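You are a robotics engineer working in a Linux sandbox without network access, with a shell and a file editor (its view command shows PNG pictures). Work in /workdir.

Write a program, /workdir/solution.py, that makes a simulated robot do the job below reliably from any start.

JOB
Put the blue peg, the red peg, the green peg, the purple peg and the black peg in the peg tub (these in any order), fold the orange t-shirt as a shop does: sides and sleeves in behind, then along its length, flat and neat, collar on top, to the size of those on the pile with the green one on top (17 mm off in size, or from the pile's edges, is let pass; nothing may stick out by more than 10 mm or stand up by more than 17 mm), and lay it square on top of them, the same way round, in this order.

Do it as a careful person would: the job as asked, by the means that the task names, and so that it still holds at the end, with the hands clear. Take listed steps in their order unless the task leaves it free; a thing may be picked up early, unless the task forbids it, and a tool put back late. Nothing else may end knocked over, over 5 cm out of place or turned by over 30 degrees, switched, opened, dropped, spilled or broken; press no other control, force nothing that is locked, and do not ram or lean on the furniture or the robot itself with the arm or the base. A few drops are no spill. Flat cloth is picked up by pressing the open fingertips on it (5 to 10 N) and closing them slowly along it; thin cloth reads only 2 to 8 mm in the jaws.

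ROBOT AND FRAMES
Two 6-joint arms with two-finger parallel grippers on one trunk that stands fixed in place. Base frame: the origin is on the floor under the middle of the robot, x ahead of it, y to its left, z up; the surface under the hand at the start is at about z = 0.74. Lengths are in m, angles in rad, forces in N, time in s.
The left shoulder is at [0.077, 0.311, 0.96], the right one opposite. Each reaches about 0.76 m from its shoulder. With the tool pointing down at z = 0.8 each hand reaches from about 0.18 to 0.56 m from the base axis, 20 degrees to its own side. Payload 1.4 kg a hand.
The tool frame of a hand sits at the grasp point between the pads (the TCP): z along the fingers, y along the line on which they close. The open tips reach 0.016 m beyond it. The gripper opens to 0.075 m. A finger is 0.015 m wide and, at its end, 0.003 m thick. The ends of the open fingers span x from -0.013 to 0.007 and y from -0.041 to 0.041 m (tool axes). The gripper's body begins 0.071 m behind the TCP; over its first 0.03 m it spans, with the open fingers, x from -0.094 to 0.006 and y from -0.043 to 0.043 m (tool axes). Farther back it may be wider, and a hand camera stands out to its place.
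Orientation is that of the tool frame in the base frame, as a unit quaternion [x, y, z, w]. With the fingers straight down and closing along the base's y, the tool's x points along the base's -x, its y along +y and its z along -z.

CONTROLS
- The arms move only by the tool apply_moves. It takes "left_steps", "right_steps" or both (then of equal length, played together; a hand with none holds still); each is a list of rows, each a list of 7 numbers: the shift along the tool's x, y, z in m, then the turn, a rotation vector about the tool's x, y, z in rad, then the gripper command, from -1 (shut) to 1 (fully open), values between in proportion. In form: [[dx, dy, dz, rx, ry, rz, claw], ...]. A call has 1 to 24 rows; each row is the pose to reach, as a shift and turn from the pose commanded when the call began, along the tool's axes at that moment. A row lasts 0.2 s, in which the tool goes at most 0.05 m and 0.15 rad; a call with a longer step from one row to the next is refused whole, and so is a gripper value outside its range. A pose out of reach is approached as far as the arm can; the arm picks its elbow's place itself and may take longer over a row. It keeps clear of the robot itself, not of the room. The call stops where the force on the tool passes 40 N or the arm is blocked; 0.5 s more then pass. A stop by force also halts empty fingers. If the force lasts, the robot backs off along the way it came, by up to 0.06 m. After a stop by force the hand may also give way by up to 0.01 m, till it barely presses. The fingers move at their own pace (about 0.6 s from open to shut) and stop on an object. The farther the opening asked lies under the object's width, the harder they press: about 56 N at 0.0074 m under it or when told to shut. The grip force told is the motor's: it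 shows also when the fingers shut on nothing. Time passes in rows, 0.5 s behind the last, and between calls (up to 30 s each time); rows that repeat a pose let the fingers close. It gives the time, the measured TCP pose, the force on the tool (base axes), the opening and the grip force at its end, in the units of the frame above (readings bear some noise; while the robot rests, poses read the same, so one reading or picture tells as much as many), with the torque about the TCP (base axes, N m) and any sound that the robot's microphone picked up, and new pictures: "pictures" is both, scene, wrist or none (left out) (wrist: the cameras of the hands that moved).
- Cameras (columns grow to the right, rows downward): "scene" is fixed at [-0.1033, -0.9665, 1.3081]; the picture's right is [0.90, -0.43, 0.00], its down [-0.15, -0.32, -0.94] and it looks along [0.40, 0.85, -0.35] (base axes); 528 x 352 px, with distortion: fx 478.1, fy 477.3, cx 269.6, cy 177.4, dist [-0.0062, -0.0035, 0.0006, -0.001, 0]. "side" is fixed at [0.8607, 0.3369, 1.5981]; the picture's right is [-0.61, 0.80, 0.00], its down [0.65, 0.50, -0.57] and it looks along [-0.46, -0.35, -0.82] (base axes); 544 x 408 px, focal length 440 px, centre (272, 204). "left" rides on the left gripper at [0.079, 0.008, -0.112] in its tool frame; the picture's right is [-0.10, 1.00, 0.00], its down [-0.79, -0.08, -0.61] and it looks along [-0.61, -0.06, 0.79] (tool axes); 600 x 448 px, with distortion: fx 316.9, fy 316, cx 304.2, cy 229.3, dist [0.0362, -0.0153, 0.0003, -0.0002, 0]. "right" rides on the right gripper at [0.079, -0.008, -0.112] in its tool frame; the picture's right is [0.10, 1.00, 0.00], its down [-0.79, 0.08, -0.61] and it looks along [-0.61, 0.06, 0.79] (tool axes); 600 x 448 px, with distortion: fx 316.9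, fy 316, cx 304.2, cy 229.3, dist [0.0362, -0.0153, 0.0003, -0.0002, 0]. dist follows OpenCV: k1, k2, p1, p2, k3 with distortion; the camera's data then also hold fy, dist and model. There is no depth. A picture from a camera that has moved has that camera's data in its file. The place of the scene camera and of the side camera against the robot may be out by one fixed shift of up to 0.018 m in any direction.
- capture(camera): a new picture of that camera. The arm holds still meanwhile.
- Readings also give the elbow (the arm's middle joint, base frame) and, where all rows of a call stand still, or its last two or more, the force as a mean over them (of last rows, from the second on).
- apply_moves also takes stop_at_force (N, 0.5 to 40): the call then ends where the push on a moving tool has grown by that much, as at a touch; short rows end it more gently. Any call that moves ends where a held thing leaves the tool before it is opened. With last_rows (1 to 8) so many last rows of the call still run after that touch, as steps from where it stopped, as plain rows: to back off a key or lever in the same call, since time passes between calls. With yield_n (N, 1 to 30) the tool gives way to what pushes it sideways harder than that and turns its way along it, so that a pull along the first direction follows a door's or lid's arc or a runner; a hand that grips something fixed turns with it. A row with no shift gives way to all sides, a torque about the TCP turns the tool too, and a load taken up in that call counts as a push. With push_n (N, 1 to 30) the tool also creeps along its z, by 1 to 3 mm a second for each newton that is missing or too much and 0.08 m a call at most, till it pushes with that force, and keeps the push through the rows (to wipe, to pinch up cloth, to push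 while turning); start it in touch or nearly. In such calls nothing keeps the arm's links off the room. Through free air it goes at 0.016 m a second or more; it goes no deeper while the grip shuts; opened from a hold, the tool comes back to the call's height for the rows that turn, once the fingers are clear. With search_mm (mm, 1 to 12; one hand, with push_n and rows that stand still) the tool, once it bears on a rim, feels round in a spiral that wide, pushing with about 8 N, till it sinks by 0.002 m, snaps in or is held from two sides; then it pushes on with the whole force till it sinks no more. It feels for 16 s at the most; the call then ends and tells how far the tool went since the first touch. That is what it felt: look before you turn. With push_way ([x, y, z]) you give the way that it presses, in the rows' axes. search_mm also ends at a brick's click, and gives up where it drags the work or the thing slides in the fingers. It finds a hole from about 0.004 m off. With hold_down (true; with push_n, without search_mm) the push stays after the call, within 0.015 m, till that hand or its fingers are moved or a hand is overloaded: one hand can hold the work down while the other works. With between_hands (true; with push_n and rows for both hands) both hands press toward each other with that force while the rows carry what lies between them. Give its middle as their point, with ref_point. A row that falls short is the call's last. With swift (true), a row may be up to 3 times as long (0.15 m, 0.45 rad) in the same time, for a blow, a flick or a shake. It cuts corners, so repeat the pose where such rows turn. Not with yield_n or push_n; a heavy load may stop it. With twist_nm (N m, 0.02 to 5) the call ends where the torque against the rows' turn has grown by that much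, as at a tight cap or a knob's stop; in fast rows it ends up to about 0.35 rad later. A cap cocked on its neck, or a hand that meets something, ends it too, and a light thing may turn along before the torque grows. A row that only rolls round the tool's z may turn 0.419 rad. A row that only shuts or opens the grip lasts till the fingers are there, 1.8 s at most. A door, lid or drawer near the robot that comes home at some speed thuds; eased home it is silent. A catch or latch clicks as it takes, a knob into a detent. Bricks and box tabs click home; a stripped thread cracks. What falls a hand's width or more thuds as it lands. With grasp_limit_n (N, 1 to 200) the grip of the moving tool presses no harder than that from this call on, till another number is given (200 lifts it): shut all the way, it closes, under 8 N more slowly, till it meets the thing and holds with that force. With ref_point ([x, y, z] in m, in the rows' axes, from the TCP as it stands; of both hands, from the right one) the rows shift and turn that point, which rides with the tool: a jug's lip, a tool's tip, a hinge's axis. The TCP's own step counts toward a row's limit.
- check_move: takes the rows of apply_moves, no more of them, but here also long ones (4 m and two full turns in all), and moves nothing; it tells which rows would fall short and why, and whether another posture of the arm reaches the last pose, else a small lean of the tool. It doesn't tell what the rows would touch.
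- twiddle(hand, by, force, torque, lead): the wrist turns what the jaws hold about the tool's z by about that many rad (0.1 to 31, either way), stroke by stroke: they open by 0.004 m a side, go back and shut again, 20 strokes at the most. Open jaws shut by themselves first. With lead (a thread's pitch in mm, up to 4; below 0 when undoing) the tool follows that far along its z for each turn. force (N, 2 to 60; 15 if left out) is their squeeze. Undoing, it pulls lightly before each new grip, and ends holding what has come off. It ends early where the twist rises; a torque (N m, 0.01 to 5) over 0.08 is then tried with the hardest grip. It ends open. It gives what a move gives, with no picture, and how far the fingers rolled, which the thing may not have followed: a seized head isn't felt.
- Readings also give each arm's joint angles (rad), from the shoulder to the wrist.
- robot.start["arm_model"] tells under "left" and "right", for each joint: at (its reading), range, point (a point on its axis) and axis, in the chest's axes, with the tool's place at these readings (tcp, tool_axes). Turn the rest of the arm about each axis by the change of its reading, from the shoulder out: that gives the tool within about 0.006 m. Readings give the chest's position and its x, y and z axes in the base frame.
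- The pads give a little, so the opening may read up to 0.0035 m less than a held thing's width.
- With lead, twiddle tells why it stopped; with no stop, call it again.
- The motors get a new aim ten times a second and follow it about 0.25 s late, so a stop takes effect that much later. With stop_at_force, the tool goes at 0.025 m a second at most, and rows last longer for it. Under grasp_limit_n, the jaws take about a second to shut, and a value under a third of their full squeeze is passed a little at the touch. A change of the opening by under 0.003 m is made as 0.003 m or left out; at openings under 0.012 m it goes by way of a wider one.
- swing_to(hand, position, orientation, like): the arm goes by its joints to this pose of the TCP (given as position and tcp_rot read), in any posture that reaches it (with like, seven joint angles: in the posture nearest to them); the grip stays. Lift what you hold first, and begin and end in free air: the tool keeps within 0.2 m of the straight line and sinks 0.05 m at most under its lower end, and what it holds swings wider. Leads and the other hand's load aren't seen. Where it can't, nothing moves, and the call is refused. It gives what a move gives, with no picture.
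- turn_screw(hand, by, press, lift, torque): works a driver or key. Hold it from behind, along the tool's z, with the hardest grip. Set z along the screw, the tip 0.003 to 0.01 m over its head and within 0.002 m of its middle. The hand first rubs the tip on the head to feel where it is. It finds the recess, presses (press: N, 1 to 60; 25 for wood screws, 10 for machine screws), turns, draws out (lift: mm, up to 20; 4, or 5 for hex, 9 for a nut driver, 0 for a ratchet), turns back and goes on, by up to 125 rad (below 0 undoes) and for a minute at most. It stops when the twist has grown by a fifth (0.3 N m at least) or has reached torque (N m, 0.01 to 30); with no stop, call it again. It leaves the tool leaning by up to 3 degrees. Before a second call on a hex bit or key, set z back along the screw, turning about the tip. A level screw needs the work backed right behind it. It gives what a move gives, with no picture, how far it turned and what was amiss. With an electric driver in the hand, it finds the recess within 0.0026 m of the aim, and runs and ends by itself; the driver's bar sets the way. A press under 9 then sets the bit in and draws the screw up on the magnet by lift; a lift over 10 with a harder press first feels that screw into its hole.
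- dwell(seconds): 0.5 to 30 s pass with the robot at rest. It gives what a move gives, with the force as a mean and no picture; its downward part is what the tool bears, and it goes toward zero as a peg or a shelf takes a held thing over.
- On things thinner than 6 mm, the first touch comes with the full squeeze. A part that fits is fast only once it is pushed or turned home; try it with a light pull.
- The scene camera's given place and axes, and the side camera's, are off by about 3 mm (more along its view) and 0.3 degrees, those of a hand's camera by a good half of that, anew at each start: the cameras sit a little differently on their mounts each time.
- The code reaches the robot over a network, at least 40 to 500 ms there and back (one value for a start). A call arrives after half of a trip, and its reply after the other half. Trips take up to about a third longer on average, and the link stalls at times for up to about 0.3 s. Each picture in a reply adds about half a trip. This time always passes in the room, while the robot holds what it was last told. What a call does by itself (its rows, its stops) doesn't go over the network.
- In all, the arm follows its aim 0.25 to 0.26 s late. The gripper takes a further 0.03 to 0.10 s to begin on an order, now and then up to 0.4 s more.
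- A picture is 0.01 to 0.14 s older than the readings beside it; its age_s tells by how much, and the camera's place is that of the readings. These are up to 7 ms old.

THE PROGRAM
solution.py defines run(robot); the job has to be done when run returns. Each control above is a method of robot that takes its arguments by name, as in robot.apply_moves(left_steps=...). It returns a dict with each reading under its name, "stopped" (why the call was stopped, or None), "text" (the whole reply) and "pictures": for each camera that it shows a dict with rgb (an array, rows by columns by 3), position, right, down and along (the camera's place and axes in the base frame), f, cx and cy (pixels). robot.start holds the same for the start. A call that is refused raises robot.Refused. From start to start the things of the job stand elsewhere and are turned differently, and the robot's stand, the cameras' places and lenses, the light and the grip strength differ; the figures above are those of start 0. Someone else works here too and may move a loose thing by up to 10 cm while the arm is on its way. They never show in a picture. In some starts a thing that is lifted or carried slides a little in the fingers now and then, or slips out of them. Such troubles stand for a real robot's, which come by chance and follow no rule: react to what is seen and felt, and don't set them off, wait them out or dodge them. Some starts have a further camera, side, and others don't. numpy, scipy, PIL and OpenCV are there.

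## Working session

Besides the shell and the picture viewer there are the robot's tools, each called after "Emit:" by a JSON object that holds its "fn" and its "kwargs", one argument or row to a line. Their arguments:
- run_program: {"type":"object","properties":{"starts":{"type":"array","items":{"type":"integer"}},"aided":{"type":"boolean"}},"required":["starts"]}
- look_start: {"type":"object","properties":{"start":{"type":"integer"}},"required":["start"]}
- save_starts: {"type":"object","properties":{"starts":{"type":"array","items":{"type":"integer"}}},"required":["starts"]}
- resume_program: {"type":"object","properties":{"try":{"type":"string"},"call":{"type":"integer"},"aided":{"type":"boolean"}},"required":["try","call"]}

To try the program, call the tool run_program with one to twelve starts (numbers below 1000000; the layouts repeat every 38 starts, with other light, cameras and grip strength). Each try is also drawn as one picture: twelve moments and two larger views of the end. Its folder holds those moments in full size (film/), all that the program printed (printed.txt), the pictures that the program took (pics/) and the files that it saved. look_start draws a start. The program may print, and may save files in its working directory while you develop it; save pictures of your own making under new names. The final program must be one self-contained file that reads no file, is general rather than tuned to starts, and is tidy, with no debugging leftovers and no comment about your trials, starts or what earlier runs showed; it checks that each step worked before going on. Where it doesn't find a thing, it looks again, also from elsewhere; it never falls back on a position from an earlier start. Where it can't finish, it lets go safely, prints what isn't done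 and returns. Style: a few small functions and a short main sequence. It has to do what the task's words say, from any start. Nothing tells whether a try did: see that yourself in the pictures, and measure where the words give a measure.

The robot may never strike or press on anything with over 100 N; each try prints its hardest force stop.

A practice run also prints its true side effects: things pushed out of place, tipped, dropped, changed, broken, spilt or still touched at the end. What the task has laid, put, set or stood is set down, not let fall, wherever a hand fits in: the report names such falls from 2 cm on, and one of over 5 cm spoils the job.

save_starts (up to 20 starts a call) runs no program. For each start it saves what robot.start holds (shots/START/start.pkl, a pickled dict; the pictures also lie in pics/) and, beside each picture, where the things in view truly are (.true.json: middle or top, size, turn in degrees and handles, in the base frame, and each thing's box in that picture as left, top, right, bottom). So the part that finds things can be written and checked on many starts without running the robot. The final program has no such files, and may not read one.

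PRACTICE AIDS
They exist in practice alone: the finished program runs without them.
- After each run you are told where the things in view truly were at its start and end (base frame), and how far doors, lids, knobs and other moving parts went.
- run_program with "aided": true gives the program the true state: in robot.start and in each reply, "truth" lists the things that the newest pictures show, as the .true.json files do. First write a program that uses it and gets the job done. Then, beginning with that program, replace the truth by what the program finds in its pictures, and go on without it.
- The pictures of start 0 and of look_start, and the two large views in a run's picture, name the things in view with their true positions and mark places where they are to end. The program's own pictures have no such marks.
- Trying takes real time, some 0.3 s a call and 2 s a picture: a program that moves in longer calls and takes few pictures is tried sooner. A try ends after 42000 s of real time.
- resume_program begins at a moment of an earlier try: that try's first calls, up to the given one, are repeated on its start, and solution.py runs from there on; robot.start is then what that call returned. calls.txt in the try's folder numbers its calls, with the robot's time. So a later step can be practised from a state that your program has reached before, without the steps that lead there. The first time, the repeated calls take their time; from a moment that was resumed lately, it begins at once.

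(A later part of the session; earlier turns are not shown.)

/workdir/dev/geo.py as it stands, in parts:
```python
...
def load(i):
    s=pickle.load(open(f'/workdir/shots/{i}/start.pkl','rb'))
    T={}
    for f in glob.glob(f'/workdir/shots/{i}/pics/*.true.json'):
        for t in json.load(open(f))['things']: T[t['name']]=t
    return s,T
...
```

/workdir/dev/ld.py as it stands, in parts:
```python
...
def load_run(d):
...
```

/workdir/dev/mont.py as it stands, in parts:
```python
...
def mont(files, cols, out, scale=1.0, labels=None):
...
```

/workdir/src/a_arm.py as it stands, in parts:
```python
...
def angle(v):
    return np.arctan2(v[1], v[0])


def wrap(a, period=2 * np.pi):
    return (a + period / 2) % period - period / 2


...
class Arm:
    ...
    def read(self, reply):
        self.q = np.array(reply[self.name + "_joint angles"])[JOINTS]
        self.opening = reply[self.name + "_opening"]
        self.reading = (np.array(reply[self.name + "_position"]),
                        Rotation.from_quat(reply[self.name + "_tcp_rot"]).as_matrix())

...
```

```bash
cd /workdir && ls runs/007_start24 && cat runs/007_start24/dev.txt && cat dev/mont.py dev/fake.py dev/ld.py
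```

```text
calls.txt
dev.txt
film
film.png
log.pkl
pics
printed.txt
s01_touch.jpg
s02_pulled.jpg
s03_pulled.jpg
s04_touch.jpg
s05_shut.jpg
s06_laid.jpg
s07_touch.jpg
s08_shut.jpg
s09_laid.jpg
s10_widths.jpg
s11_touch.jpg
s12_shut.jpg
s13_laid.jpg
s14_touch.jpg
s15_shut.jpg
s16_laid.jpg
s17_widths.jpg
s18_touch.jpg
s19_shut.jpg
s20_half.jpg
s21_laid.jpg
s22_packet.jpg
s23_touch.jpg
s24_shut.jpg
s25_lifted.jpg
s26_over.jpg
s27_down.jpg
s28_packet.jpg
solution.py
[  0.0|   0] {'follow': 1.0}
[ 25.4|  81] #14 found [ 0.3758 -0.2451  0.049 ] err 0.3281 edge 0.091 offs [-0.0865 -0.0473 -0.997  -0.9026  1.9137 -1.8666] [ 0.0025  0.0008 -0.0011] [-0.      0.      0.0006]
[ 35.1| 108] #19 pile [ 0.5843 -0.6371 -0.0311] [0.2071 0.1764] first [ 0.5841 -0.6395 -0.0359] [0.2069 0.1769]
[ 54.4| 162] #29 pull [-0.0779 -0.045   0.    ] far 0.7191 0.6307
[ 61.8| 197] #35 touch err [ 2.8 -1.7  0.3] tilt 1 Fz 7.7 open 0.075 grip 0.1
[ 76.7| 347] #42 pulled [ 0.3021 -0.2877  0.0491] top 0.752
[ 80.6| 358] #44 corner off [ 0.0023 -0.003 ]
[ 85.8| 388] #49 touch err [ 1.9 -0.1 -1. ] tilt 4 Fz 9.5 open 0.0281 grip 0.1
[ 87.8| 450] #51 shut err [ 2.5 -6.6  0.1] tilt 3 Fz 4.2 open 0.003 grip 13.1
[ 90.1| 521] #53 laid True err [-0.7  3.  -3.9] tilt 14 Fz 2.7 open 0.0025 grip 10.8
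[ 95.7| 585] #57 corner off [-0.0495  0.0279]
[101.2| 723] #62 touch err [ 1.4 -0.2  7. ] tilt 46 Fz 7.2 open 0.0283 grip 0.1
[103.2| 781] #64 shut err [ 3.7 -7.   8.2] tilt 47 Fz 3.1 open 0.0018 grip 59.2
[107.8| 902] #66 laid True err [-0.8  2.6  7.7] tilt 28 Fz 0.3 open 0.0016 grip 59.1
[116.4| 953] #72 moved [-0.0075 -0.0085  0.0044]
[116.4| 953] #72 widths [0.0927 0.09   0.089  0.088  0.0898] [0.1654 0.1577 0.1653 0.2369 0.1709] top 0.766
[120.1| 962] #74 corner off [0.0047 0.0033]
[125.4| 988] #79 touch err [ 0.3 -1.5 -1.7] tilt 4 Fz 9.6 open 0.0283 grip 0.0
[127.4|1043] #81 shut err [1.7 4.7 0.3] tilt 3 Fz 5.9 open 0.0023 grip 59.3
[129.7|1102] #83 laid True err [-1.7 -2.8 -4.8] tilt 14 Fz 1.8 open 0.0023 grip 58.7
[135.4|1159] #87 corner off [-0.0564 -0.0274]
[140.8|1247] #92 touch err [0.1 1.5 6.6] tilt 40 Fz 7.5 open 0.0281 grip 0.1
[142.9|1296] #94 shut err [3.9 7.9 8.7] tilt 42 Fz 2.5 open 0.0028 grip 6.3
[147.5|1386] #96 laid True err [ 0.5 -2.2 11.2] tilt 29 Fz 1.5 open 0.0028 grip 6.2
[154.4|1429] #100 widths [0.0954 0.0925 0.0895 0.0862 0.0836] [0.0918 0.0918 0.0908 0.0927 0.0912] top 0.768
[163.3|1461] #107 touch err [-10.7  -0.6  -6.9] tilt 8 Fz 1.6 open 0.04 grip 0.0
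[165.6|1516] #109 shut err [-7.5  0.5 -1.7] tilt 8 Fz 9.8 open 0.003 grip 15.2
[168.9|1586] #111 half True err [-188.9  -13.    97.5] tilt 1 Fz -1.8 open 0.0028 grip 13.5
[171.9|1650] #113 laid True err [ -9.6   1.6 -10.8] tilt 23 Fz 0.6 open 0.0028 grip 13.3
[176.0|1704] #117 packet [ 0.6267 -0.2681  0.0832] [0.2186 0.1955] 0.0016 top 0.786
[181.8|1732] #121 touch err [-3.  -0.2 -1.4] tilt 24 Fz 7.4 open 0.0598 grip 0.1
[184.7|1804] #123 shut err [-7.1  0.4  0.9] tilt 23 Fz 6.9 open 0.0039 grip 16.1
[188.6|1914] #125 lifted True err [-1.4  1.1  1.9] tilt 40 Fz -2.6 open 0.0039 grip 15.5
[188.6|1920] #126 way 0.03 0 85
[199.1|2168] #128 over 0.03 True err [-1.5 -3.2 11.1] tilt 86 Fz 0.6 open 0.0039 grip 15.6
[199.1|2173] #129 end skew -0.0
[206.0|2345] #133 down True err [1.5 0.4 1.8] tilt 55 Fz 2.4 open 0.0037 grip 14.9
[211.4|2407] #137 packet [ 0.5783 -0.6255  0.1662] [0.2137 0.1699] 0.0047 top 0.836
import sys, cv2, numpy as np
def mont(files, cols, out, scale=1.0, labels=None):
    ims=[]
    for i,f in enumerate(files):
        im=cv2.imread(f) if isinstance(f,str) else f.copy()
        if im is None: continue
        if scale!=1: im=cv2.resize(im,None,fx=scale,fy=scale,interpolation=cv2.INTER_AREA if scale<1 else cv2.INTER_CUBIC)
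        lab=labels[i] if labels else (f[-28:] if isinstance(f,str) else str(i))
        cv2.putText(im,lab,(3,14),cv2.FONT_HERSHEY_SIMPLEX,0.45,(0,0,0),3)
        cv2.putText(im,lab,(3,14),cv2.FONT_HERSHEY_SIMPLEX,0.45,(0,255,255),1)
        ims.append(im)
    h=max(i.shape[0] for i in ims); w=max(i.shape[1] for i in ims)
    rows=(len(ims)+cols-1)//cols
    M=np.zeros((rows*h,cols*w,3),np.uint8)
    for k,im in enumerate(ims):
        r,c=divmod(k,cols); M[r*h:r*h+im.shape[0],c*w:c*w+im.shape[1]]=im
    cv2.imwrite(out,M)
if __name__=='__main__':
    mont(sys.argv[4:],int(sys.argv[2]),sys.argv[1],float(sys.argv[3]))
"""Kinematic stand-in for the robot, to catch slips in the code before a real try."""
import sys, pickle, json, glob, os, numpy as np
from scipy.spatial.transform import Rotation
src=open('/workdir/solution.py').read(); G={}; exec(compile(src,'solution.py','exec'),G); cv2=G['cv2']
class Fake:
    class Refused(Exception): pass
    def __init__(s,n):
        s.start=pickle.load(open(f'/workdir/shots/{n%38}/start.pkl','rb')); T={}
        for f in glob.glob(f'/workdir/shots/{n%38}/pics/*.true.json'):
            for t in json.load(open(f))['things']: T[t['name']]=t
        s.T=T; c=np.array(T['orange t-shirt']['own_corners'])[:,:2]; v=(c[1]-c[0])+(c[2]-c[3]); s.sh=np.r_[(c[0]+c[1])/2,G['angle'](v)-np.pi/2]
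        s.edge=s.sh[0]-0.085; s.pile=np.r_[s.sh[:2]+[0.18,-0.43],0.1]; s.shape=G['OUTLINE'].copy(); s.holds=0; s.shut=False; s.peg=None
        s.arms={h:G['Arm'](s.start,h) for h in('left','right')}; s.r={k:v for k,v in s.start.items() if k!='pictures'}
        s.loc={h:G['Picture'](s.start['pictures'][h],s.arms[h]).mount for h in s.arms}; s.hand={h:G['Picture'](s.start['pictures'][h],s.arms[h]).hidden for h in s.arms}
    def apply_moves(s,**kw):
        for h,a in s.arms.items():
            rows=kw.get(h+'_steps')
            if rows is None: continue
            assert 1<=len(rows)<=24; p0,R0=a.command; last=np.zeros(3),np.eye(3)
            for r in rows:
                d,R=np.array(r[:3]),G['rot'](r[3:6]); assert np.linalg.norm(d-last[0])<=0.05 and np.linalg.norm(G['rotvec'](last[1].T@R))<=0.15 and -1<=r[6]<=1; last=d,R
                p,R=p0+R0@d,R0@R; old=a.goal()[0]; a.aim,m=a.solve(p+R@G['TIP'],R,a.aim,0.0); tip=a.goal()[0]
                if m>0.012: print('miss',h,p,round(m,4))
                if h=='right':
                    if r[6]==1 and tip[2]<0.745 and old[2]<0.745: s.sh[:2]+=(tip-old)[:2]
                    if s.shut and r[6]>-1: s.released()
                    s.shut=r[6]==-1
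                else:
                    if r[6]==-1 and not s.peg and tip[2]<0.77: s.peg=min([n for n in s.T if 'tub' not in n and 'peg' in n],key=lambda n:np.linalg.norm(np.array(s.T[n]['centre'])-tip)); s.T.pop(s.peg)
                    if r[6]>-1: s.peg=None
            a.command=p,R; q=np.zeros(7); a.q=a.aim; q[G['JOINTS']]=a.aim-(G['RIG'].__dict__[h].trail*G['DEAD_BAND']+G['RIG'].__dict__[h].bias)
            s.r.update({h+'_joint angles':list(q),h+'_position':list(p),h+'_tcp_rot':list(Rotation.from_matrix(R).as_quat()),h+'_opening':max(0.021 if h=='left' else 0.004,(r[6]+1)*0.0375)}); n=len(rows)
            a.q=q[G['JOINTS']]
        s.r['t']+=0.2*n+0.8
        return dict(s.r)
    def released(s):
        s.holds+=1
        if s.holds==2: s.shape[:,1]=np.maximum(s.shape[:,1],-0.093)
        if s.holds==4: s.shape[:,1]=np.minimum(s.shape[:,1],0.093)
        if s.holds==5: s.shape[:,0]=np.maximum(s.shape[:,0],0.22)
        if s.holds==6: s.sh=np.r_[G['placed'](s.pile,(-0.335,0))[:2],s.pile[2]]
    def capture(s,camera):
        d=dict(s.start['pictures'][camera]); a=s.arms[camera]; tip,R=a.chain(a.q)[:2]; c,C=tip+R@s.loc[camera][0],R@s.loc[camera][1]
        d.update(position=c,right=C[:,0],down=C[:,1],along=C[:,2]); pic=G['Picture'](d,a)
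        im=np.zeros((448,600,3),np.uint8); im[:]=(110,100,90)
        def poly(pts,col):
            L=(pts-c)@C
            if L[:,2].max()<0.03: return
            pts=np.vstack([np.linspace(p,q,30) for p,q in zip(pts,np.roll(pts,-1,0))]); L=(pts-c)@C; L=L[L[:,2]>0.02]; f=L[:,:2]/L[:,2:]; r2=np.minimum((f**2).sum(1,keepdims=True),2)
            uv=f*(1+pic.dist[0]*r2+pic.dist[1]*r2**2)*pic.K.diagonal()[:2]+pic.K[:2,2]
            cv2.fillPoly(im,[np.int32(np.clip(uv,-9000,9000)*8)],col,cv2.LINE_AA,3)
        B=np.array([[-.5,-.5],[.5,-.5],[.5,.5],[-.5,.5]]); pl=G['placed']
        poly(pl((s.edge+0.4,-0.2,0),B*[0.8,1.6]),(210,205,195)); poly(pl(s.pile,B*[0.22,0.18],0.772),(80,150,90)); poly(pl(s.pile,B*[0.04,0.05]-[0.04,0],0.78),(220,190,80))
        poly(pl(s.sh,s.shape,0.742 if s.holds<6 else 0.79),(200,100,40))
        for n,t in s.T.items():
            if 'tub' in n:
                for z in np.linspace(0.74,0.8,12): poly(pl((*t.get('top',t.get('centre'))[:2],np.radians(t['yaw'])),B*0.122,z),(190,165,20))
            elif 'peg' in n:
                for z in (0.741,0.748,0.755): poly(pl((*t['centre'][:2],np.radians(t['yaw'])),B*[0.076,0.024],z),dict(blue=(30,70,170),red=(170,30,35),green=(20,120,60),purple=(110,50,150),black=(30,30,30))[n.split()[0]])
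        im[s.hand[camera]&(np.arange(448)>170)[:,None]&(np.abs(np.arange(600)-300)<270)]=20; d['rgb']=im
        return {'pictures':{camera:d},'stopped':None}
init=G['Rig'].__init__
def hook(self,robot): init(self,robot); G['RIG']=self
G['Rig'].__init__=hook
P0=dict(G.get('P',{}))
for n in map(int,sys.argv[1:]):
    G.get('P',{}).update(P0)
    d=f'/tmp/fake_start{n}'; os.system(f'rm -rf {d}; mkdir -p {d}'); os.chdir(d); f=Fake(n); G['run'](f); print(n,'t',round(f.r['t']))
"""Loads a try's pictures as Picture objects. exec after the solution's code."""
import pickle, glob, json, os, sys
sys.path.insert(0,'/workdir/dev'); from mont import mont
np.set_printoptions(precision=4,suppress=True,linewidth=190)
def load_run(d):
    if not d.startswith('/'): d=glob.glob('/workdir/runs/'+d)[-1]
    st, log = pickle.load(open(d + '/log.pkl', 'rb'))
    arms = {h: Arm(st, h) for h in ('left', 'right')}
    files = sorted(f for f in glob.glob(d + '/pics/*.png') if not os.path.basename(f).startswith('000'))
    pics = []
    for i, (name, kw, r) in enumerate(log):
        if 'left_joint angles' in r:
            for a in arms.values(): a.read(r)
        if name == 'capture':
            f = files.pop(0); assert kw['camera'] in f, (f, kw)
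            if kw['camera'] not in arms: continue
            data = json.load(open(f[:-4] + '.json')); data['rgb'] = cv2.imread(f)[..., ::-1].copy()
            p = Picture(data, arms[kw['camera']]); p.call = i + 1; p.truth = r.get('truth'); p.file = f; p.rgb=data['rgb']
            pics.append(p)
    return st, arms, pics, log
def shirt_of(truth):
    c = np.array([t for t in truth if 'orange' in t['name']][0]['own_corners'])[:, :2]
    v = (c[1] - c[0]) + (c[2] - c[3]); return np.r_[(c[0] + c[1]) / 2, angle(v) - np.pi / 2]
def load_005(s):
    d = f'/workdir/runs/005_start{s}'; st = pickle.load(open(d + '/start.pkl', 'rb')); L = pickle.load(open(d + '/log.pkl', 'rb'))
    arms = {h: Arm(st, h) for h in ('left', 'right')}; pics = []
    for tag, cmd, r in L:
        for a in arms.values(): a.read(r)
        for h, p in r.get('pictures', {}).items():
            if h in arms: pics.append(Picture(p, arms[h])); pics[-1].truth = r.get('truth'); pics[-1].rgb=p['rgb']
    return st, arms, pics
```

View /workdir/runs/007_start24/film.png

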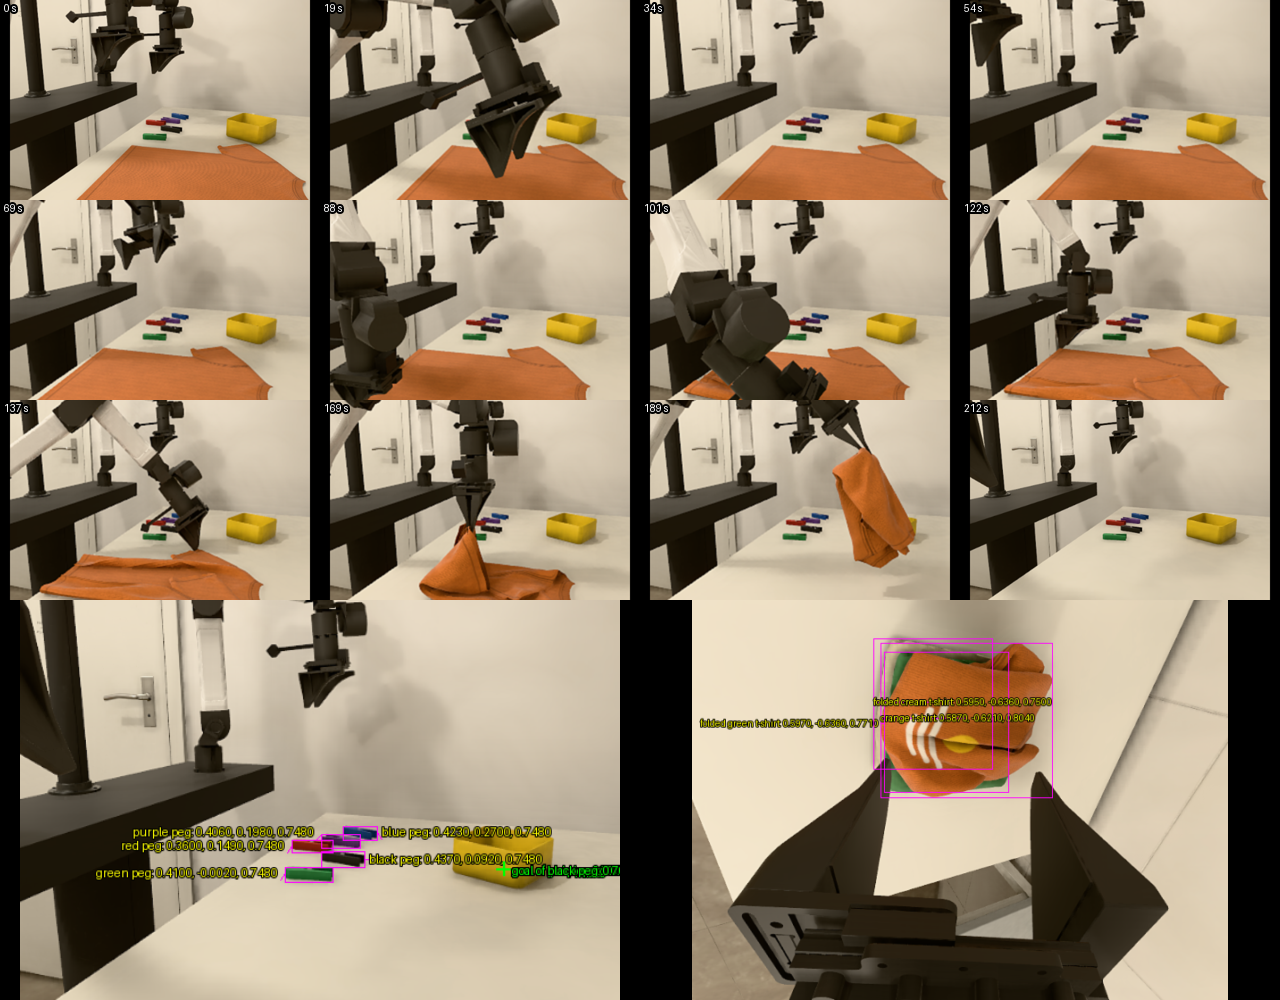

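```bash
cd /workdir/runs/007_start24 && python3 ../../dev/mont.py /tmp/m.png 4 0.75 s10_widths.jpg s17_widths.jpg s18_touch.jpg s19_shut.jpg s20_half.jpg s21_laid.jpg s22_packet.jpg s23_touch.jpg s24_shut.jpg s25_lifted.jpg s27_down.jpg s28_packet.jpg
```

```text
(no output)
```

View /tmp/m.png

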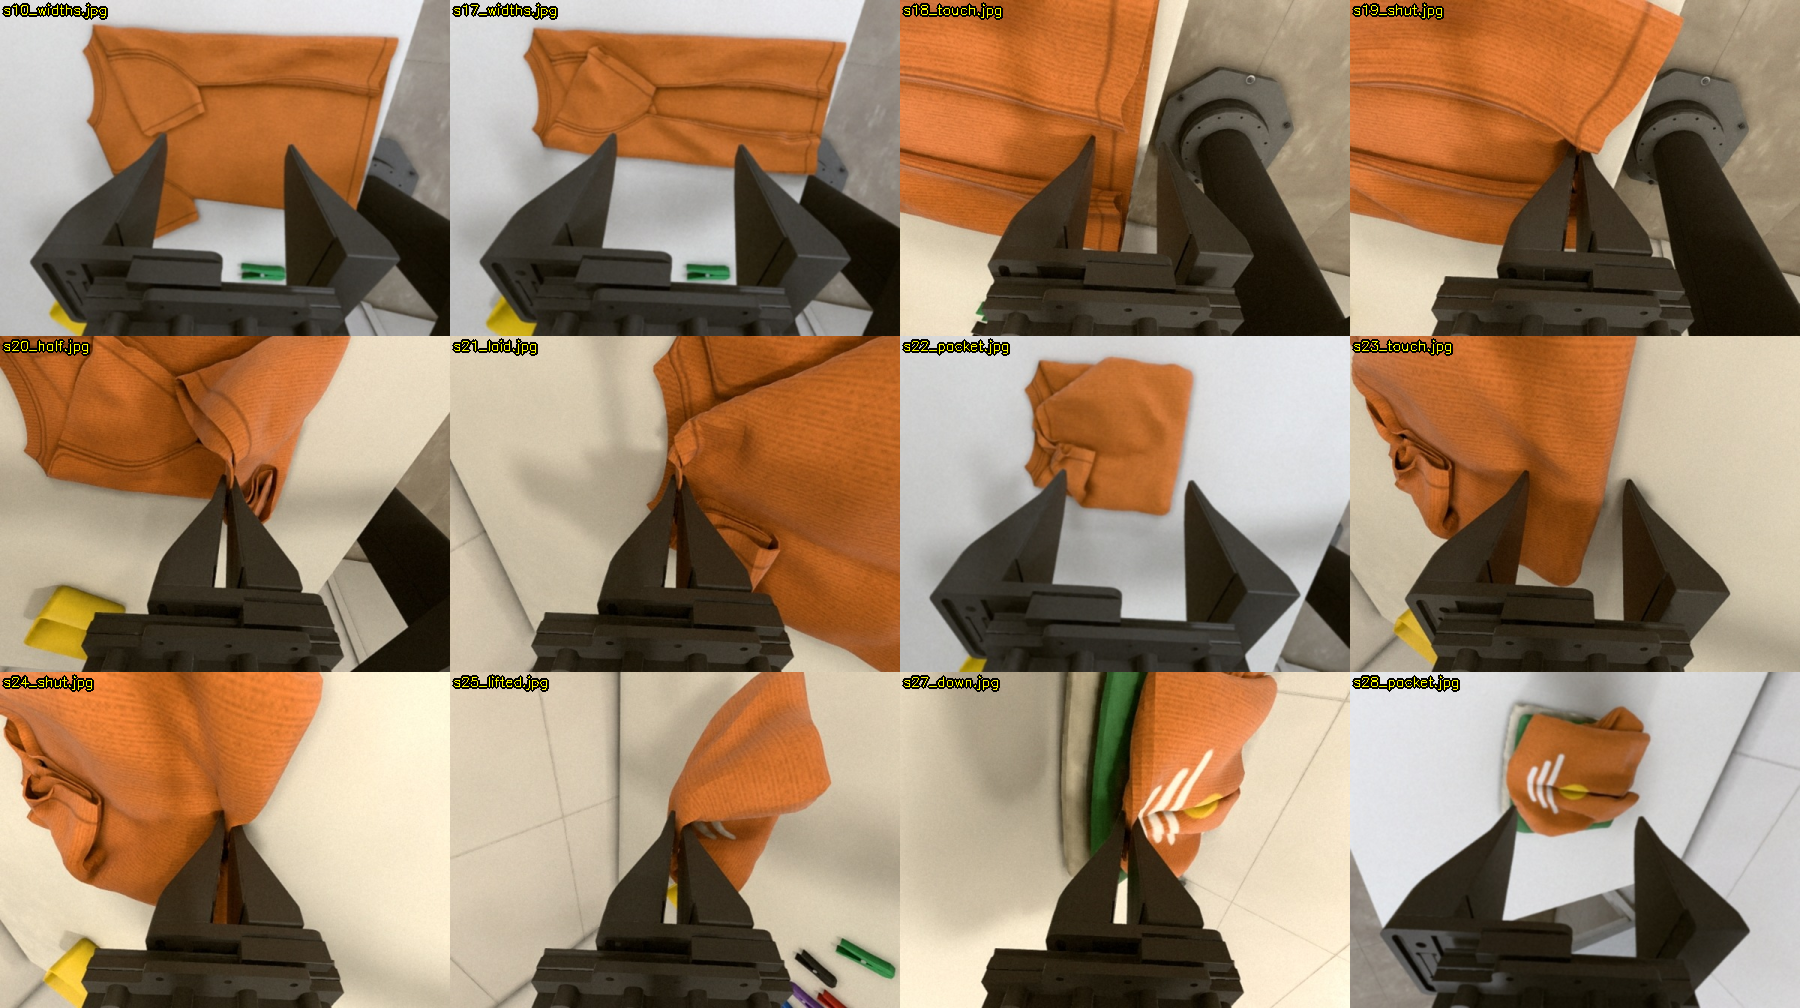

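```bash
cd /workdir && which gcc cc g++ clang; cat > dev/lay.py <<'E'
import json,glob,numpy as np
np.set_printoptions(precision=3,suppress=True,linewidth=200)
for n in range(38):
    T={}
    for f in glob.glob(f'/workdir/shots/{n}/pics/*.true.json'):
        for t in json.load(open(f))['things']: T[t['name']]=t
    c=np.array(T['orange t-shirt']['own_corners'])[:,:2]; v=(c[1]-c[0])+(c[2]-c[3]); sh=np.r_[(c[0]+c[1])/2,np.degrees(np.arctan2(v[1],v[0]))-90]
    tub=[t for k,t in T.items() if 'tub' in k]; g=[t for k,t in T.items() if 'folded green' in k]
    tb=np.array(tub[0].get('top',tub[0].get('centre'))[:2]) if tub else None
    print(n,sh,'tub',tb,'rel',None if tb is None else tb-sh[:2],'pile',(np.array(g[0].get('centre',g[0].get('top'))[:2]),g[0]['yaw']+90) if g else '')
E
python3 dev/lay.py; cd runs; python3 ../dev/mont.py /tmp/m.png 4 0.7 007_start10/s*widths.jpg 007_start10/s*packet.jpg 007_start9/s*widths.jpg 007_start9/s*packet.jpg 007_start13/s*widths.jpg 007_start12/s*widths.jpg 007_start10/s*lifted.jpg 007_start10/s*down.jpg
```

```text
0 [ 0.335 -0.276  0.41 ] tub [0.652 0.103] rel [0.318 0.379] pile 
1 [ 0.237 -0.153  1.162] tub [0.584 0.292] rel [0.346 0.446] pile 
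2 [ 0.32  -0.116  1.164] tub [0.59  0.294] rel [0.27 0.41] pile 
3 [ 0.311 -0.133  0.82 ] tub [0.588 0.239] rel [0.276 0.371] pile 
4 [ 0.283 -0.231  0.   ] tub [0.652 0.186] rel [0.369 0.416] pile 
5 [ 0.26  -0.153 -1.232] tub [0.573 0.256] rel [0.313 0.409] pile 
6 [ 0.198 -0.28  -0.957] tub [0.539 0.09 ] rel [0.342 0.37 ] pile 
7 [ 0.255 -0.185 -1.232] tub [0.617 0.174] rel [0.362 0.359] pile 
8 [ 0.263 -0.155 -0.274] tub [0.629 0.205] rel [0.366 0.36 ] pile 
9 [ 0.385 -0.33  -1.232] tub None rel None pile 
10 [ 0.263 -0.253  0.205] tub [0.65  0.173] rel [0.388 0.425] pile 
11 [ 0.351 -0.32  -4.173] tub [0.7  0.05] rel [0.349 0.37 ] pile 
12 [ 0.178 -0.198 -0.479] tub [0.532 0.241] rel [0.354 0.439] pile 
13 [ 0.206 -0.274  1.642] tub [0.478 0.123] rel [0.272 0.397] pile 
14 [ 0.247 -0.185  0.342] tub [0.584 0.183] rel [0.336 0.368] pile 
15 [ 0.196 -0.099 -2.189] tub [0.537 0.226] rel [0.342 0.325] pile 
16 [ 0.213 -0.247  4.996] tub [0.614 0.169] rel [0.401 0.416] pile 
17 [ 0.308 -0.351  4.042] tub [0.694 0.048] rel [0.386 0.399] pile 
18 [ 0.295 -0.284 -0.068] tub [0.606 0.103] rel [0.31  0.387] pile 
19 [ 0.32  -0.274  1.918] tub [0.656 0.11 ] rel [0.337 0.384] pile 
20 [ 0.264 -0.2    0.82 ] tub [0.535 0.185] rel [0.272 0.385] pile 
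21 [ 0.205 -0.132  2.258] tub [0.618 0.227] rel [0.413 0.359] pile 
22 [ 0.188 -0.202 -0.958] tub [0.52  0.131] rel [0.332 0.334] pile 
23 [ 0.308 -0.288  3.769] tub [0.68  0.114] rel [0.372 0.402] pile 
24 [ 0.378 -0.247  3.491] tub [0.707 0.121] rel [0.329 0.368] pile 
25 [ 0.303 -0.189  2.873] tub [0.662 0.175] rel [0.359 0.363] pile 
26 [ 0.213 -0.3    0.   ] tub [0.541 0.076] rel [0.328 0.377] pile 
27 [ 0.181 -0.202  0.548] tub [0.512 0.18 ] rel [0.331 0.382] pile 
28 [ 0.289 -0.34   1.231] tub [0.636 0.053] rel [0.347 0.393] pile 
29 [ 0.277 -0.201 -0.479] tub [0.619 0.186] rel [0.342 0.387] pile 
30 [ 0.343 -0.255 -1.916] tub [0.611 0.067] rel [0.268 0.322] pile 
31 [ 0.279 -0.288 -2.053] tub [0.611 0.075] rel [0.332 0.363] pile 
32 [ 0.256 -0.12   0.137] tub [0.62  0.234] rel [0.364 0.355] pile 
33 [ 0.33  -0.327 -0.752] tub [0.551 0.042] rel [0.222 0.368] pile 
34 [ 0.354 -0.118 -4.173] tub [0.656 0.251] rel [0.302 0.369] pile 
35 [ 0.324 -0.194 -1.572] tub [0.703 0.163] rel [0.379 0.357] pile 
36 [ 0.258 -0.18   0.   ] tub [0.602 0.181] rel [0.344 0.361] pile 
37 [ 0.251 -0.23   3.419] tub [0.587 0.158] rel [0.336 0.388] pile which: no gcc in (/usr/local/sbin:/usr/local/bin:/usr/sbin:/usr/bin:/sbin:/bin)
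which: no cc in (/usr/local/sbin:/usr/local/bin:/usr/sbin:/usr/bin:/sbin:/bin)
which: no g++ in (/usr/local/sbin:/usr/local/bin:/usr/sbin:/usr/bin:/sbin:/bin)
which: no clang in (/usr/local/sbin:/usr/local/bin:/usr/sbin:/usr/bin:/sbin:/bin)
```

View /tmp/m.png

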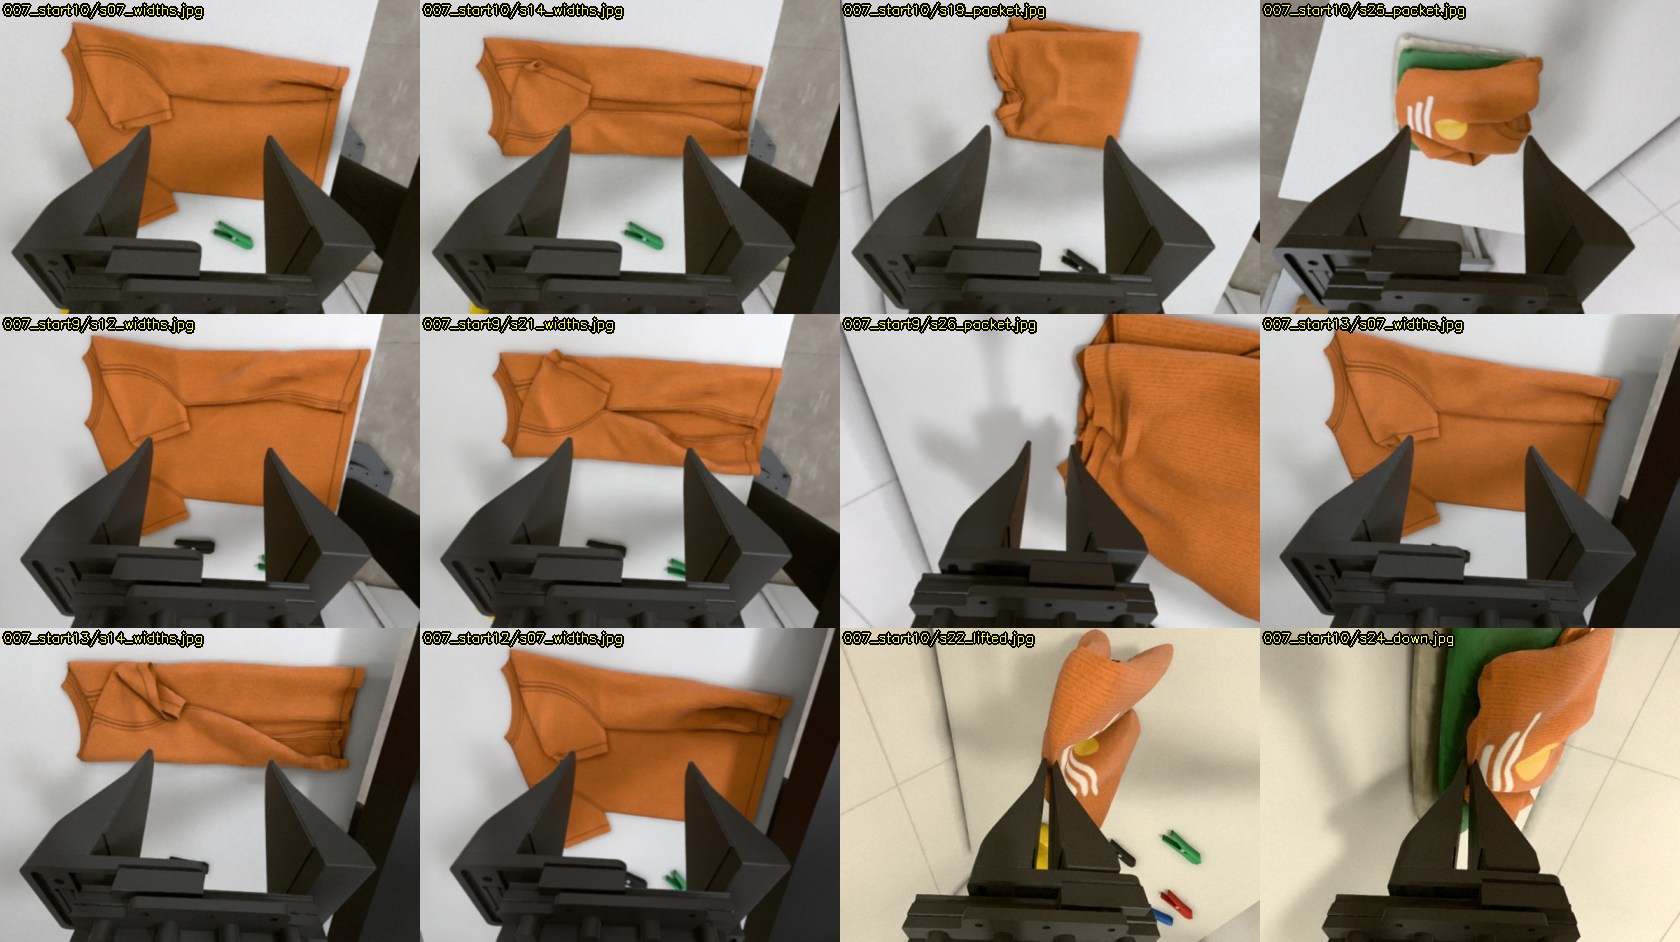

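```bash
cd /workdir && cat > dev/t5.py <<'E'
exec(open('/workdir/src/a_arm.py').read()+open('/workdir/src/b_see.py').read()); exec(open('/workdir/dev/ld.py').read())
ims=[]
for s in (24,6,17):
    st,arms,pics,log=load_run(f'007_start{s}')
    ims+=[p.rgb[...,::-1] for p in pics if p.arm.name=='left']
mont(ims,4,'/tmp/m.png',0.75)
for n in range(38):
    T={}
    for f in glob.glob(f'/workdir/shots/{n}/pics/*.true.json'):
        for t in json.load(open(f))['things']: T[t['name']]=t
    P=[(np.array(t['centre'][:2]),t['yaw']) for k,t in T.items() if 'peg' in k and 'tub' not in k]
    tub=[t for k,t in T.items() if 'tub' in k]
    if n==0: print([t for k,t in T.items() if 'peg' in k][:2], tub)
    print(n,' '.join('%.2f/%3.0f'%(np.linalg.norm(p-[0.06,0.3]),wrap(y-np.degrees(angle(p-[0.06,0.3])),180)) for p,y in P),'| tub yaw',tub and tub[0]['yaw'],'min gap %.3f'%min([np.linalg.norm(a[0]-b[0]) for a in P for b in P if a is not b] or [0]))
E
python3 dev/t5.py
```

```text
[{'name': 'blue peg', 'centre': [0.342, 0.19, 0.748], 'size': [0.076, 0.024, 0.016], 'yaw': 8.0, 'tilt': 0, 'foot_top_z': [0.74, 0.756], 'box': [56, 149, 118, 215]}, {'name': 'peg tub', 'top': [0.652, 0.103, 0.744], 'size': [0.114, 0.114], 'yaw': 171.0}] [{'name': 'peg tub', 'top': [0.652, 0.103, 0.744], 'size': [0.114, 0.114], 'yaw': 171.0}]
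0 0.30/ 29 0.49/ 64 0.39/ 54 0.48/-26 0.41/ 85 | tub yaw 171.0 min gap 0.104
1 0.28/-34 0.29/ 29 0.22/ 48 0.40/ 17 0.35/ 25 | tub yaw -120.0 min gap 0.071
2 0.27/-38 0.26/ 22 0.39/ 54 0.38/-19 0.49/ 20 | tub yaw -78.0 min gap 0.102
3 0.30/ -2 0.26/-23 0.40/ -1 0.36/  7 0.34/-88 | tub yaw -67.0 min gap 0.079
4 0.28/ 21 0.48/ 59 0.33/  2 0.44/ -8 0.45/ 15 | tub yaw -79.0 min gap 0.079
5 0.26/  0 0.39/  5 0.28/ 38 0.38/ -1 0.48/ 61 | tub yaw -97.0 min gap 0.080
6 0.27/ 69 0.27/ 22 0.38/ 77 0.32/ 52 0.37/ 20 | tub yaw -126.0 min gap 0.068
7 0.33/ 33 0.24/ 26 0.40/ 14 0.33/ 13 0.29/-40 | tub yaw -129.0 min gap 0.078
8 0.37/-17 0.26/ 19 0.40/ 59 0.30/ 36 0.42/ 37 | tub yaw -72.0 min gap 0.077
9 0.36/ 42 0.39/ 39 0.46/ 33 0.49/ 29 0.60/ 45 | tub yaw [] min gap 0.071
10 0.30/ 23 0.31/  5 0.46/ 20 0.42/-58 0.48/  6 | tub yaw -101.0 min gap 0.079
11 0.38/ 70 0.55/ 67 0.45/ 45 0.49/ 84 0.43/ 15 | tub yaw -107.0 min gap 0.080
12 0.30/ 15 0.16/ 16 0.29/  1 0.28/  8 0.37/ 13 | tub yaw -123.0 min gap 0.087
13 0.20/ 31 0.28/ 53 0.40/-73 0.26/ 22 0.47/ 37 | tub yaw -59.0 min gap 0.064
14 0.19/ 11 0.39/  1 0.25/  9 0.39/-13 0.36/ 17 | tub yaw -82.0 min gap 0.073
15 0.17/-14 0.15/ 27 0.22/ 34 0.26/ -3 0.33/ 60 | tub yaw -122.0 min gap 0.107
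16 0.22/ 27 0.24/ 23 0.42/ 66 0.35/ 30 0.38/ 66 | tub yaw -80.0 min gap 0.086
17 0.38/ 49 0.38/ 74 0.47/ 60 0.53/-89 0.48/ 45 | tub yaw -68.0 min gap 0.084
18 0.40/ -7 0.34/ 36 0.41/ 17 0.41/ 27 0.48/ 36 | tub yaw -121.0 min gap 0.093
19 0.38/ 36 0.48/ 12 0.35/ 72 0.51/ 45 0.42/-40 | tub yaw -94.0 min gap 0.088
20 0.26/-25 0.37/ 55 0.23/-10 0.31/ -3 0.39/ 33 | tub yaw -110.0 min gap 0.065
21 0.25/-18 0.23/ -5 0.30/ 15 0.42/ 71 0.40/ 27 | tub yaw -58.0 min gap 0.053
22 0.17/ 10 0.21/ 35 0.31/ 81 0.27/-35 0.40/ 63 | tub yaw -77.0 min gap 0.077
23 0.35/ 47 0.37/ 34 0.43/ 32 0.51/ -2 0.52/ 54 | tub yaw 167.0 min gap 0.094
24 0.36/-15 0.34/ 26 0.46/ 53 0.36/ 11 0.43/ 22 | tub yaw -116.0 min gap 0.067
25 0.34/ 65 0.30/ 20 0.44/ 33 0.43/ 85 0.39/ 63 | tub yaw 152.0 min gap 0.061
26 0.27/ 32 0.42/ 45 0.39/ 58 0.31/ 49 0.32/ 45 | tub yaw -118.0 min gap 0.071
27 0.15/ 38 0.28/ 35 0.21/ 23 0.29/-10 0.31/ 14 | tub yaw -98.0 min gap 0.077
28 0.29/ 47 0.47/ 25 0.36/ 84 0.48/ 26 0.40/ 20 | tub yaw -90.0 min gap 0.114
29 0.23/  9 0.21/ 25 0.32/ 23 0.37/ 15 0.38/-37 | tub yaw -121.0 min gap 0.087
30 0.33/ 15 0.51/ 19 0.44/ 51 0.47/-50 0.44/  5 | tub yaw -89.0 min gap 0.102
31 0.30/ 27 0.48/ 68 0.47/ 44 0.41/ 13 0.45/ 54 | tub yaw -116.0 min gap 0.092
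32 0.30/-60 0.26/ 21 0.32/ 40 0.29/ 17 0.38/ 28 | tub yaw -102.0 min gap 0.059
33 0.30/ 33 0.34/ 65 0.53/ 59 0.40/-50 0.48/ 55 | tub yaw -94.0 min gap 0.093
34 0.34/-28 0.31/  8 0.39/-12 0.46/-50 0.48/ 38 | tub yaw -74.0 min gap 0.098
35 0.33/-60 0.30/ 12 0.50/-15 0.50/  1 0.50/-11 | tub yaw -173.0 min gap 0.091
36 0.21/ 15 0.22/ 36 0.32/ 71 0.33/-76 0.33/ 48 | tub yaw -129.0 min gap 0.063
37 0.24/ 15 0.22/ 10 0.38/ 75 0.38/ -8 0.44/ 38 | tub yaw -111.0 min gap 0.069
```

View /tmp/m.png

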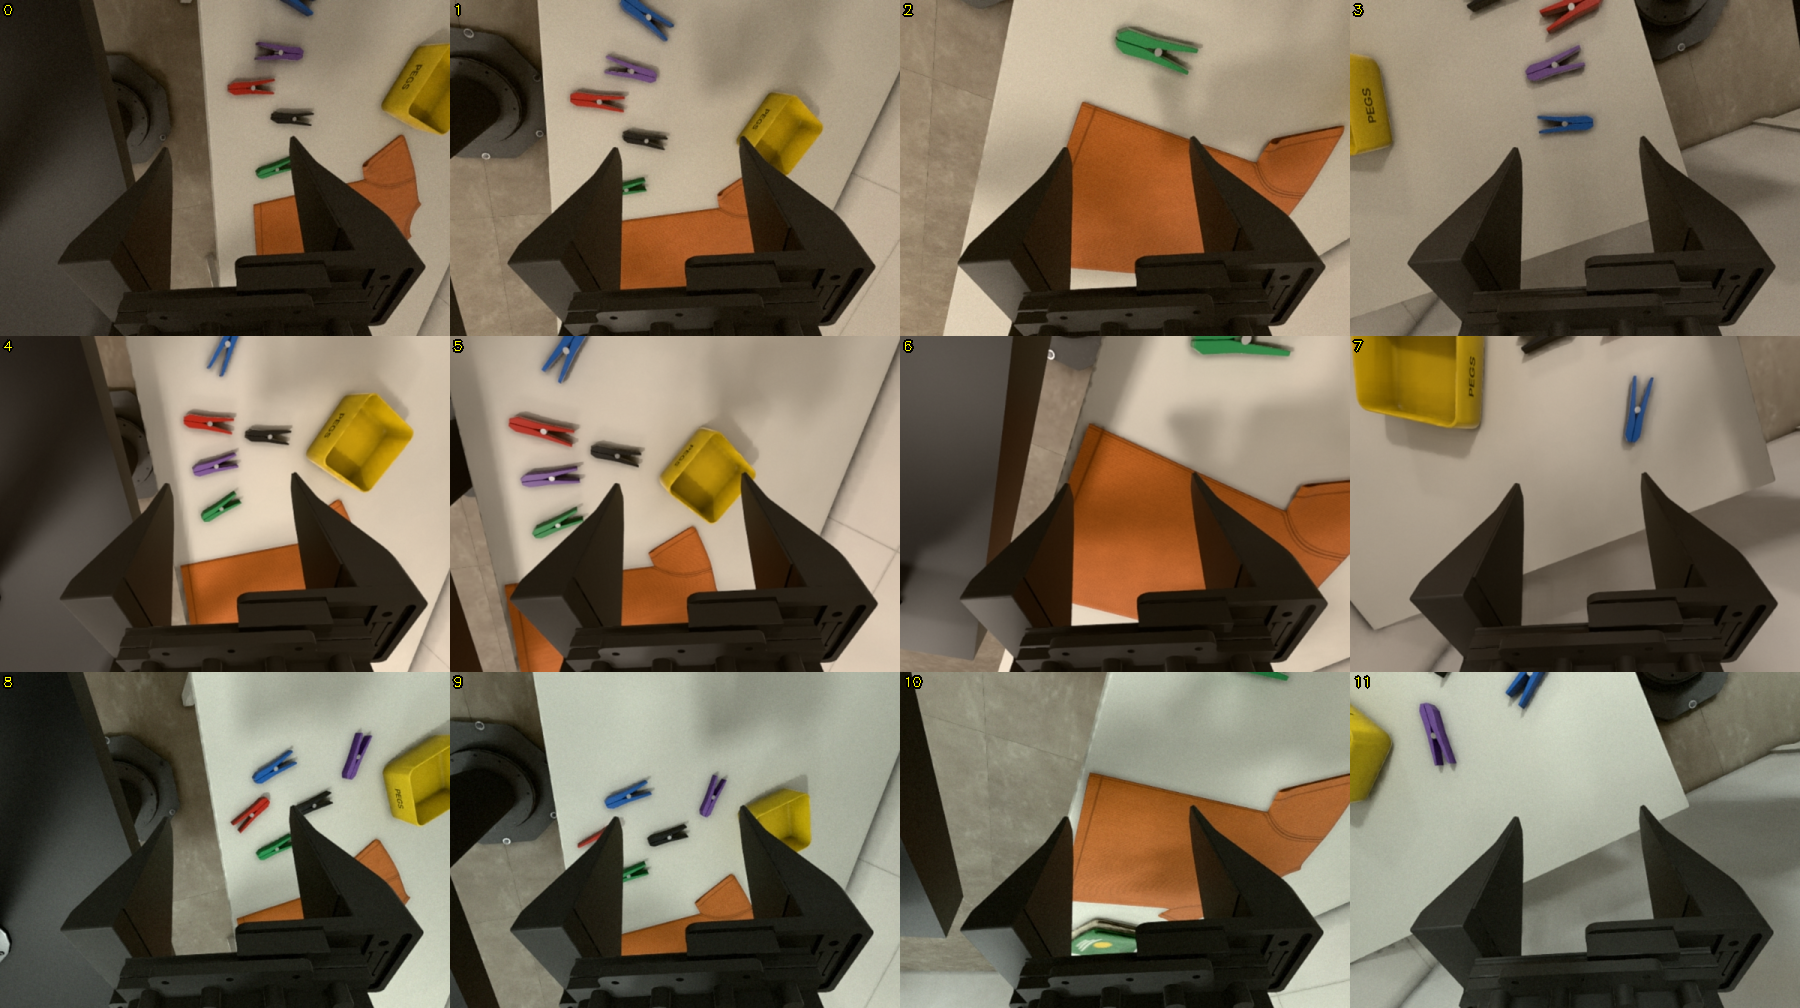

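```bash
cd /workdir/runs && for s in 26 17 22 27; do echo == $s; cut -c1-200 007_start$s/dev.txt | grep -v '^ ' | tail -9; done; ls 007_start26/film; python3 ../dev/mont.py /tmp/m.png 3 0.9 $(ls 007_start26/film/* | tail -3) $(ls 007_start22/pics/*right.png | tail -3) $(ls 007_start27/pics/*right.png | tail -3)
```

```text
== 26
[ 63.0| 177] #29 pull [-0.  0.  0.] far 0.5517 0.5517
[ 65.3| 184] #31 corner off [ 0.0046 -0.0013]
[ 69.9| 210] #34 touch err [-2.5  2.7 -0.2] tilt 4 Fz 10.9 open 0.0287 grip 0.1
[ 77.8| 490] #36 shut err [-3.4  9.2  1.4] tilt 5 Fz 11.9 open 0.0028 grip 9.2
[ 80.9| 590] #38 laid True err [-9.1  2.2 -2.4] tilt 18 Fz 2.6 open 0.0028 grip 7.4
[ 89.1| 685] STOPPED 41 stopped in row 22 (right hand): the force on the tool passed its limit
[ 89.1| 685] e, HALF[3], rad(76), -0.003, P["tip_line"], P["tip_c"], 0.012 if side < 0 else 0.02)
<run_path>.Failed: the right arm was stopped on its way

== 17
[ 83.6| 509] #43 corner off [-0.0622  0.0305]
[ 90.3| 541] #48 touch err [  5.1 -10.3  22.3] tilt 52 Fz 17.4 open 0.0281 grip 0.0
[ 92.3| 552] #50 shut err [ 5.  -9.9 22.8] tilt 51 Fz 19.7 open 0.0 grip 39.0
[ 96.0| 571] #53 corner off [-0.062   0.0307]
[102.7| 604] #58 touch err [  5.3 -11.4  22.4] tilt 52 Fz 18.0 open 0.0275 grip 0.0
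[104.7| 616] #60 shut err [  5.7 -12.1  24.9] tilt 52 Fz 20.4 open 0.0 grip 38.9
[104.7| 618] Traceback (most recent call last):
<run_path>.Failed: a corner of the shirt could not be pinched

== 22
[  0.0|   0] {'follow': 1.0, 'lpeak': 0.15}
[ 24.8|  75] #14 found [ 0.1904 -0.2021 -0.023 ] err 0.4482 edge 0.16 offs [ 0.0403  1.378   1.6572 -2.0177  0.8579  0.071 ] [ 0.001   0.0001 -0.0019] [-0.     0.    -0.001]
[ 30.6|  98] Traceback (most recent call last):
<run_path>.Failed: the pile with the green t-shirt was not found

== 27
[  0.0|   0] {'press': 1.5, 'lay': 30, 'llay': 30}
[ 24.4|  74] #14 found [ 0.1843 -0.2034  0.0041] err 0.5616 edge 0.16 offs [ 0.1249  1.9373  1.4407 -5.269   1.0789  4.2466] [ 0.0028  0.0013 -0.0019] [-0.     -0.      0.0006]
[ 30.7|  95] Traceback (most recent call last):
<run_path>.Failed: the pile with the green t-shirt was not found

00_0s.png
01_6s.png
02_21s.png
03_28s.png
04_34s.png
05_40s.png
06_53s.png
07_59s.png
08_65s.png
09_78s.png
10_89s.png
11_89s.png
```

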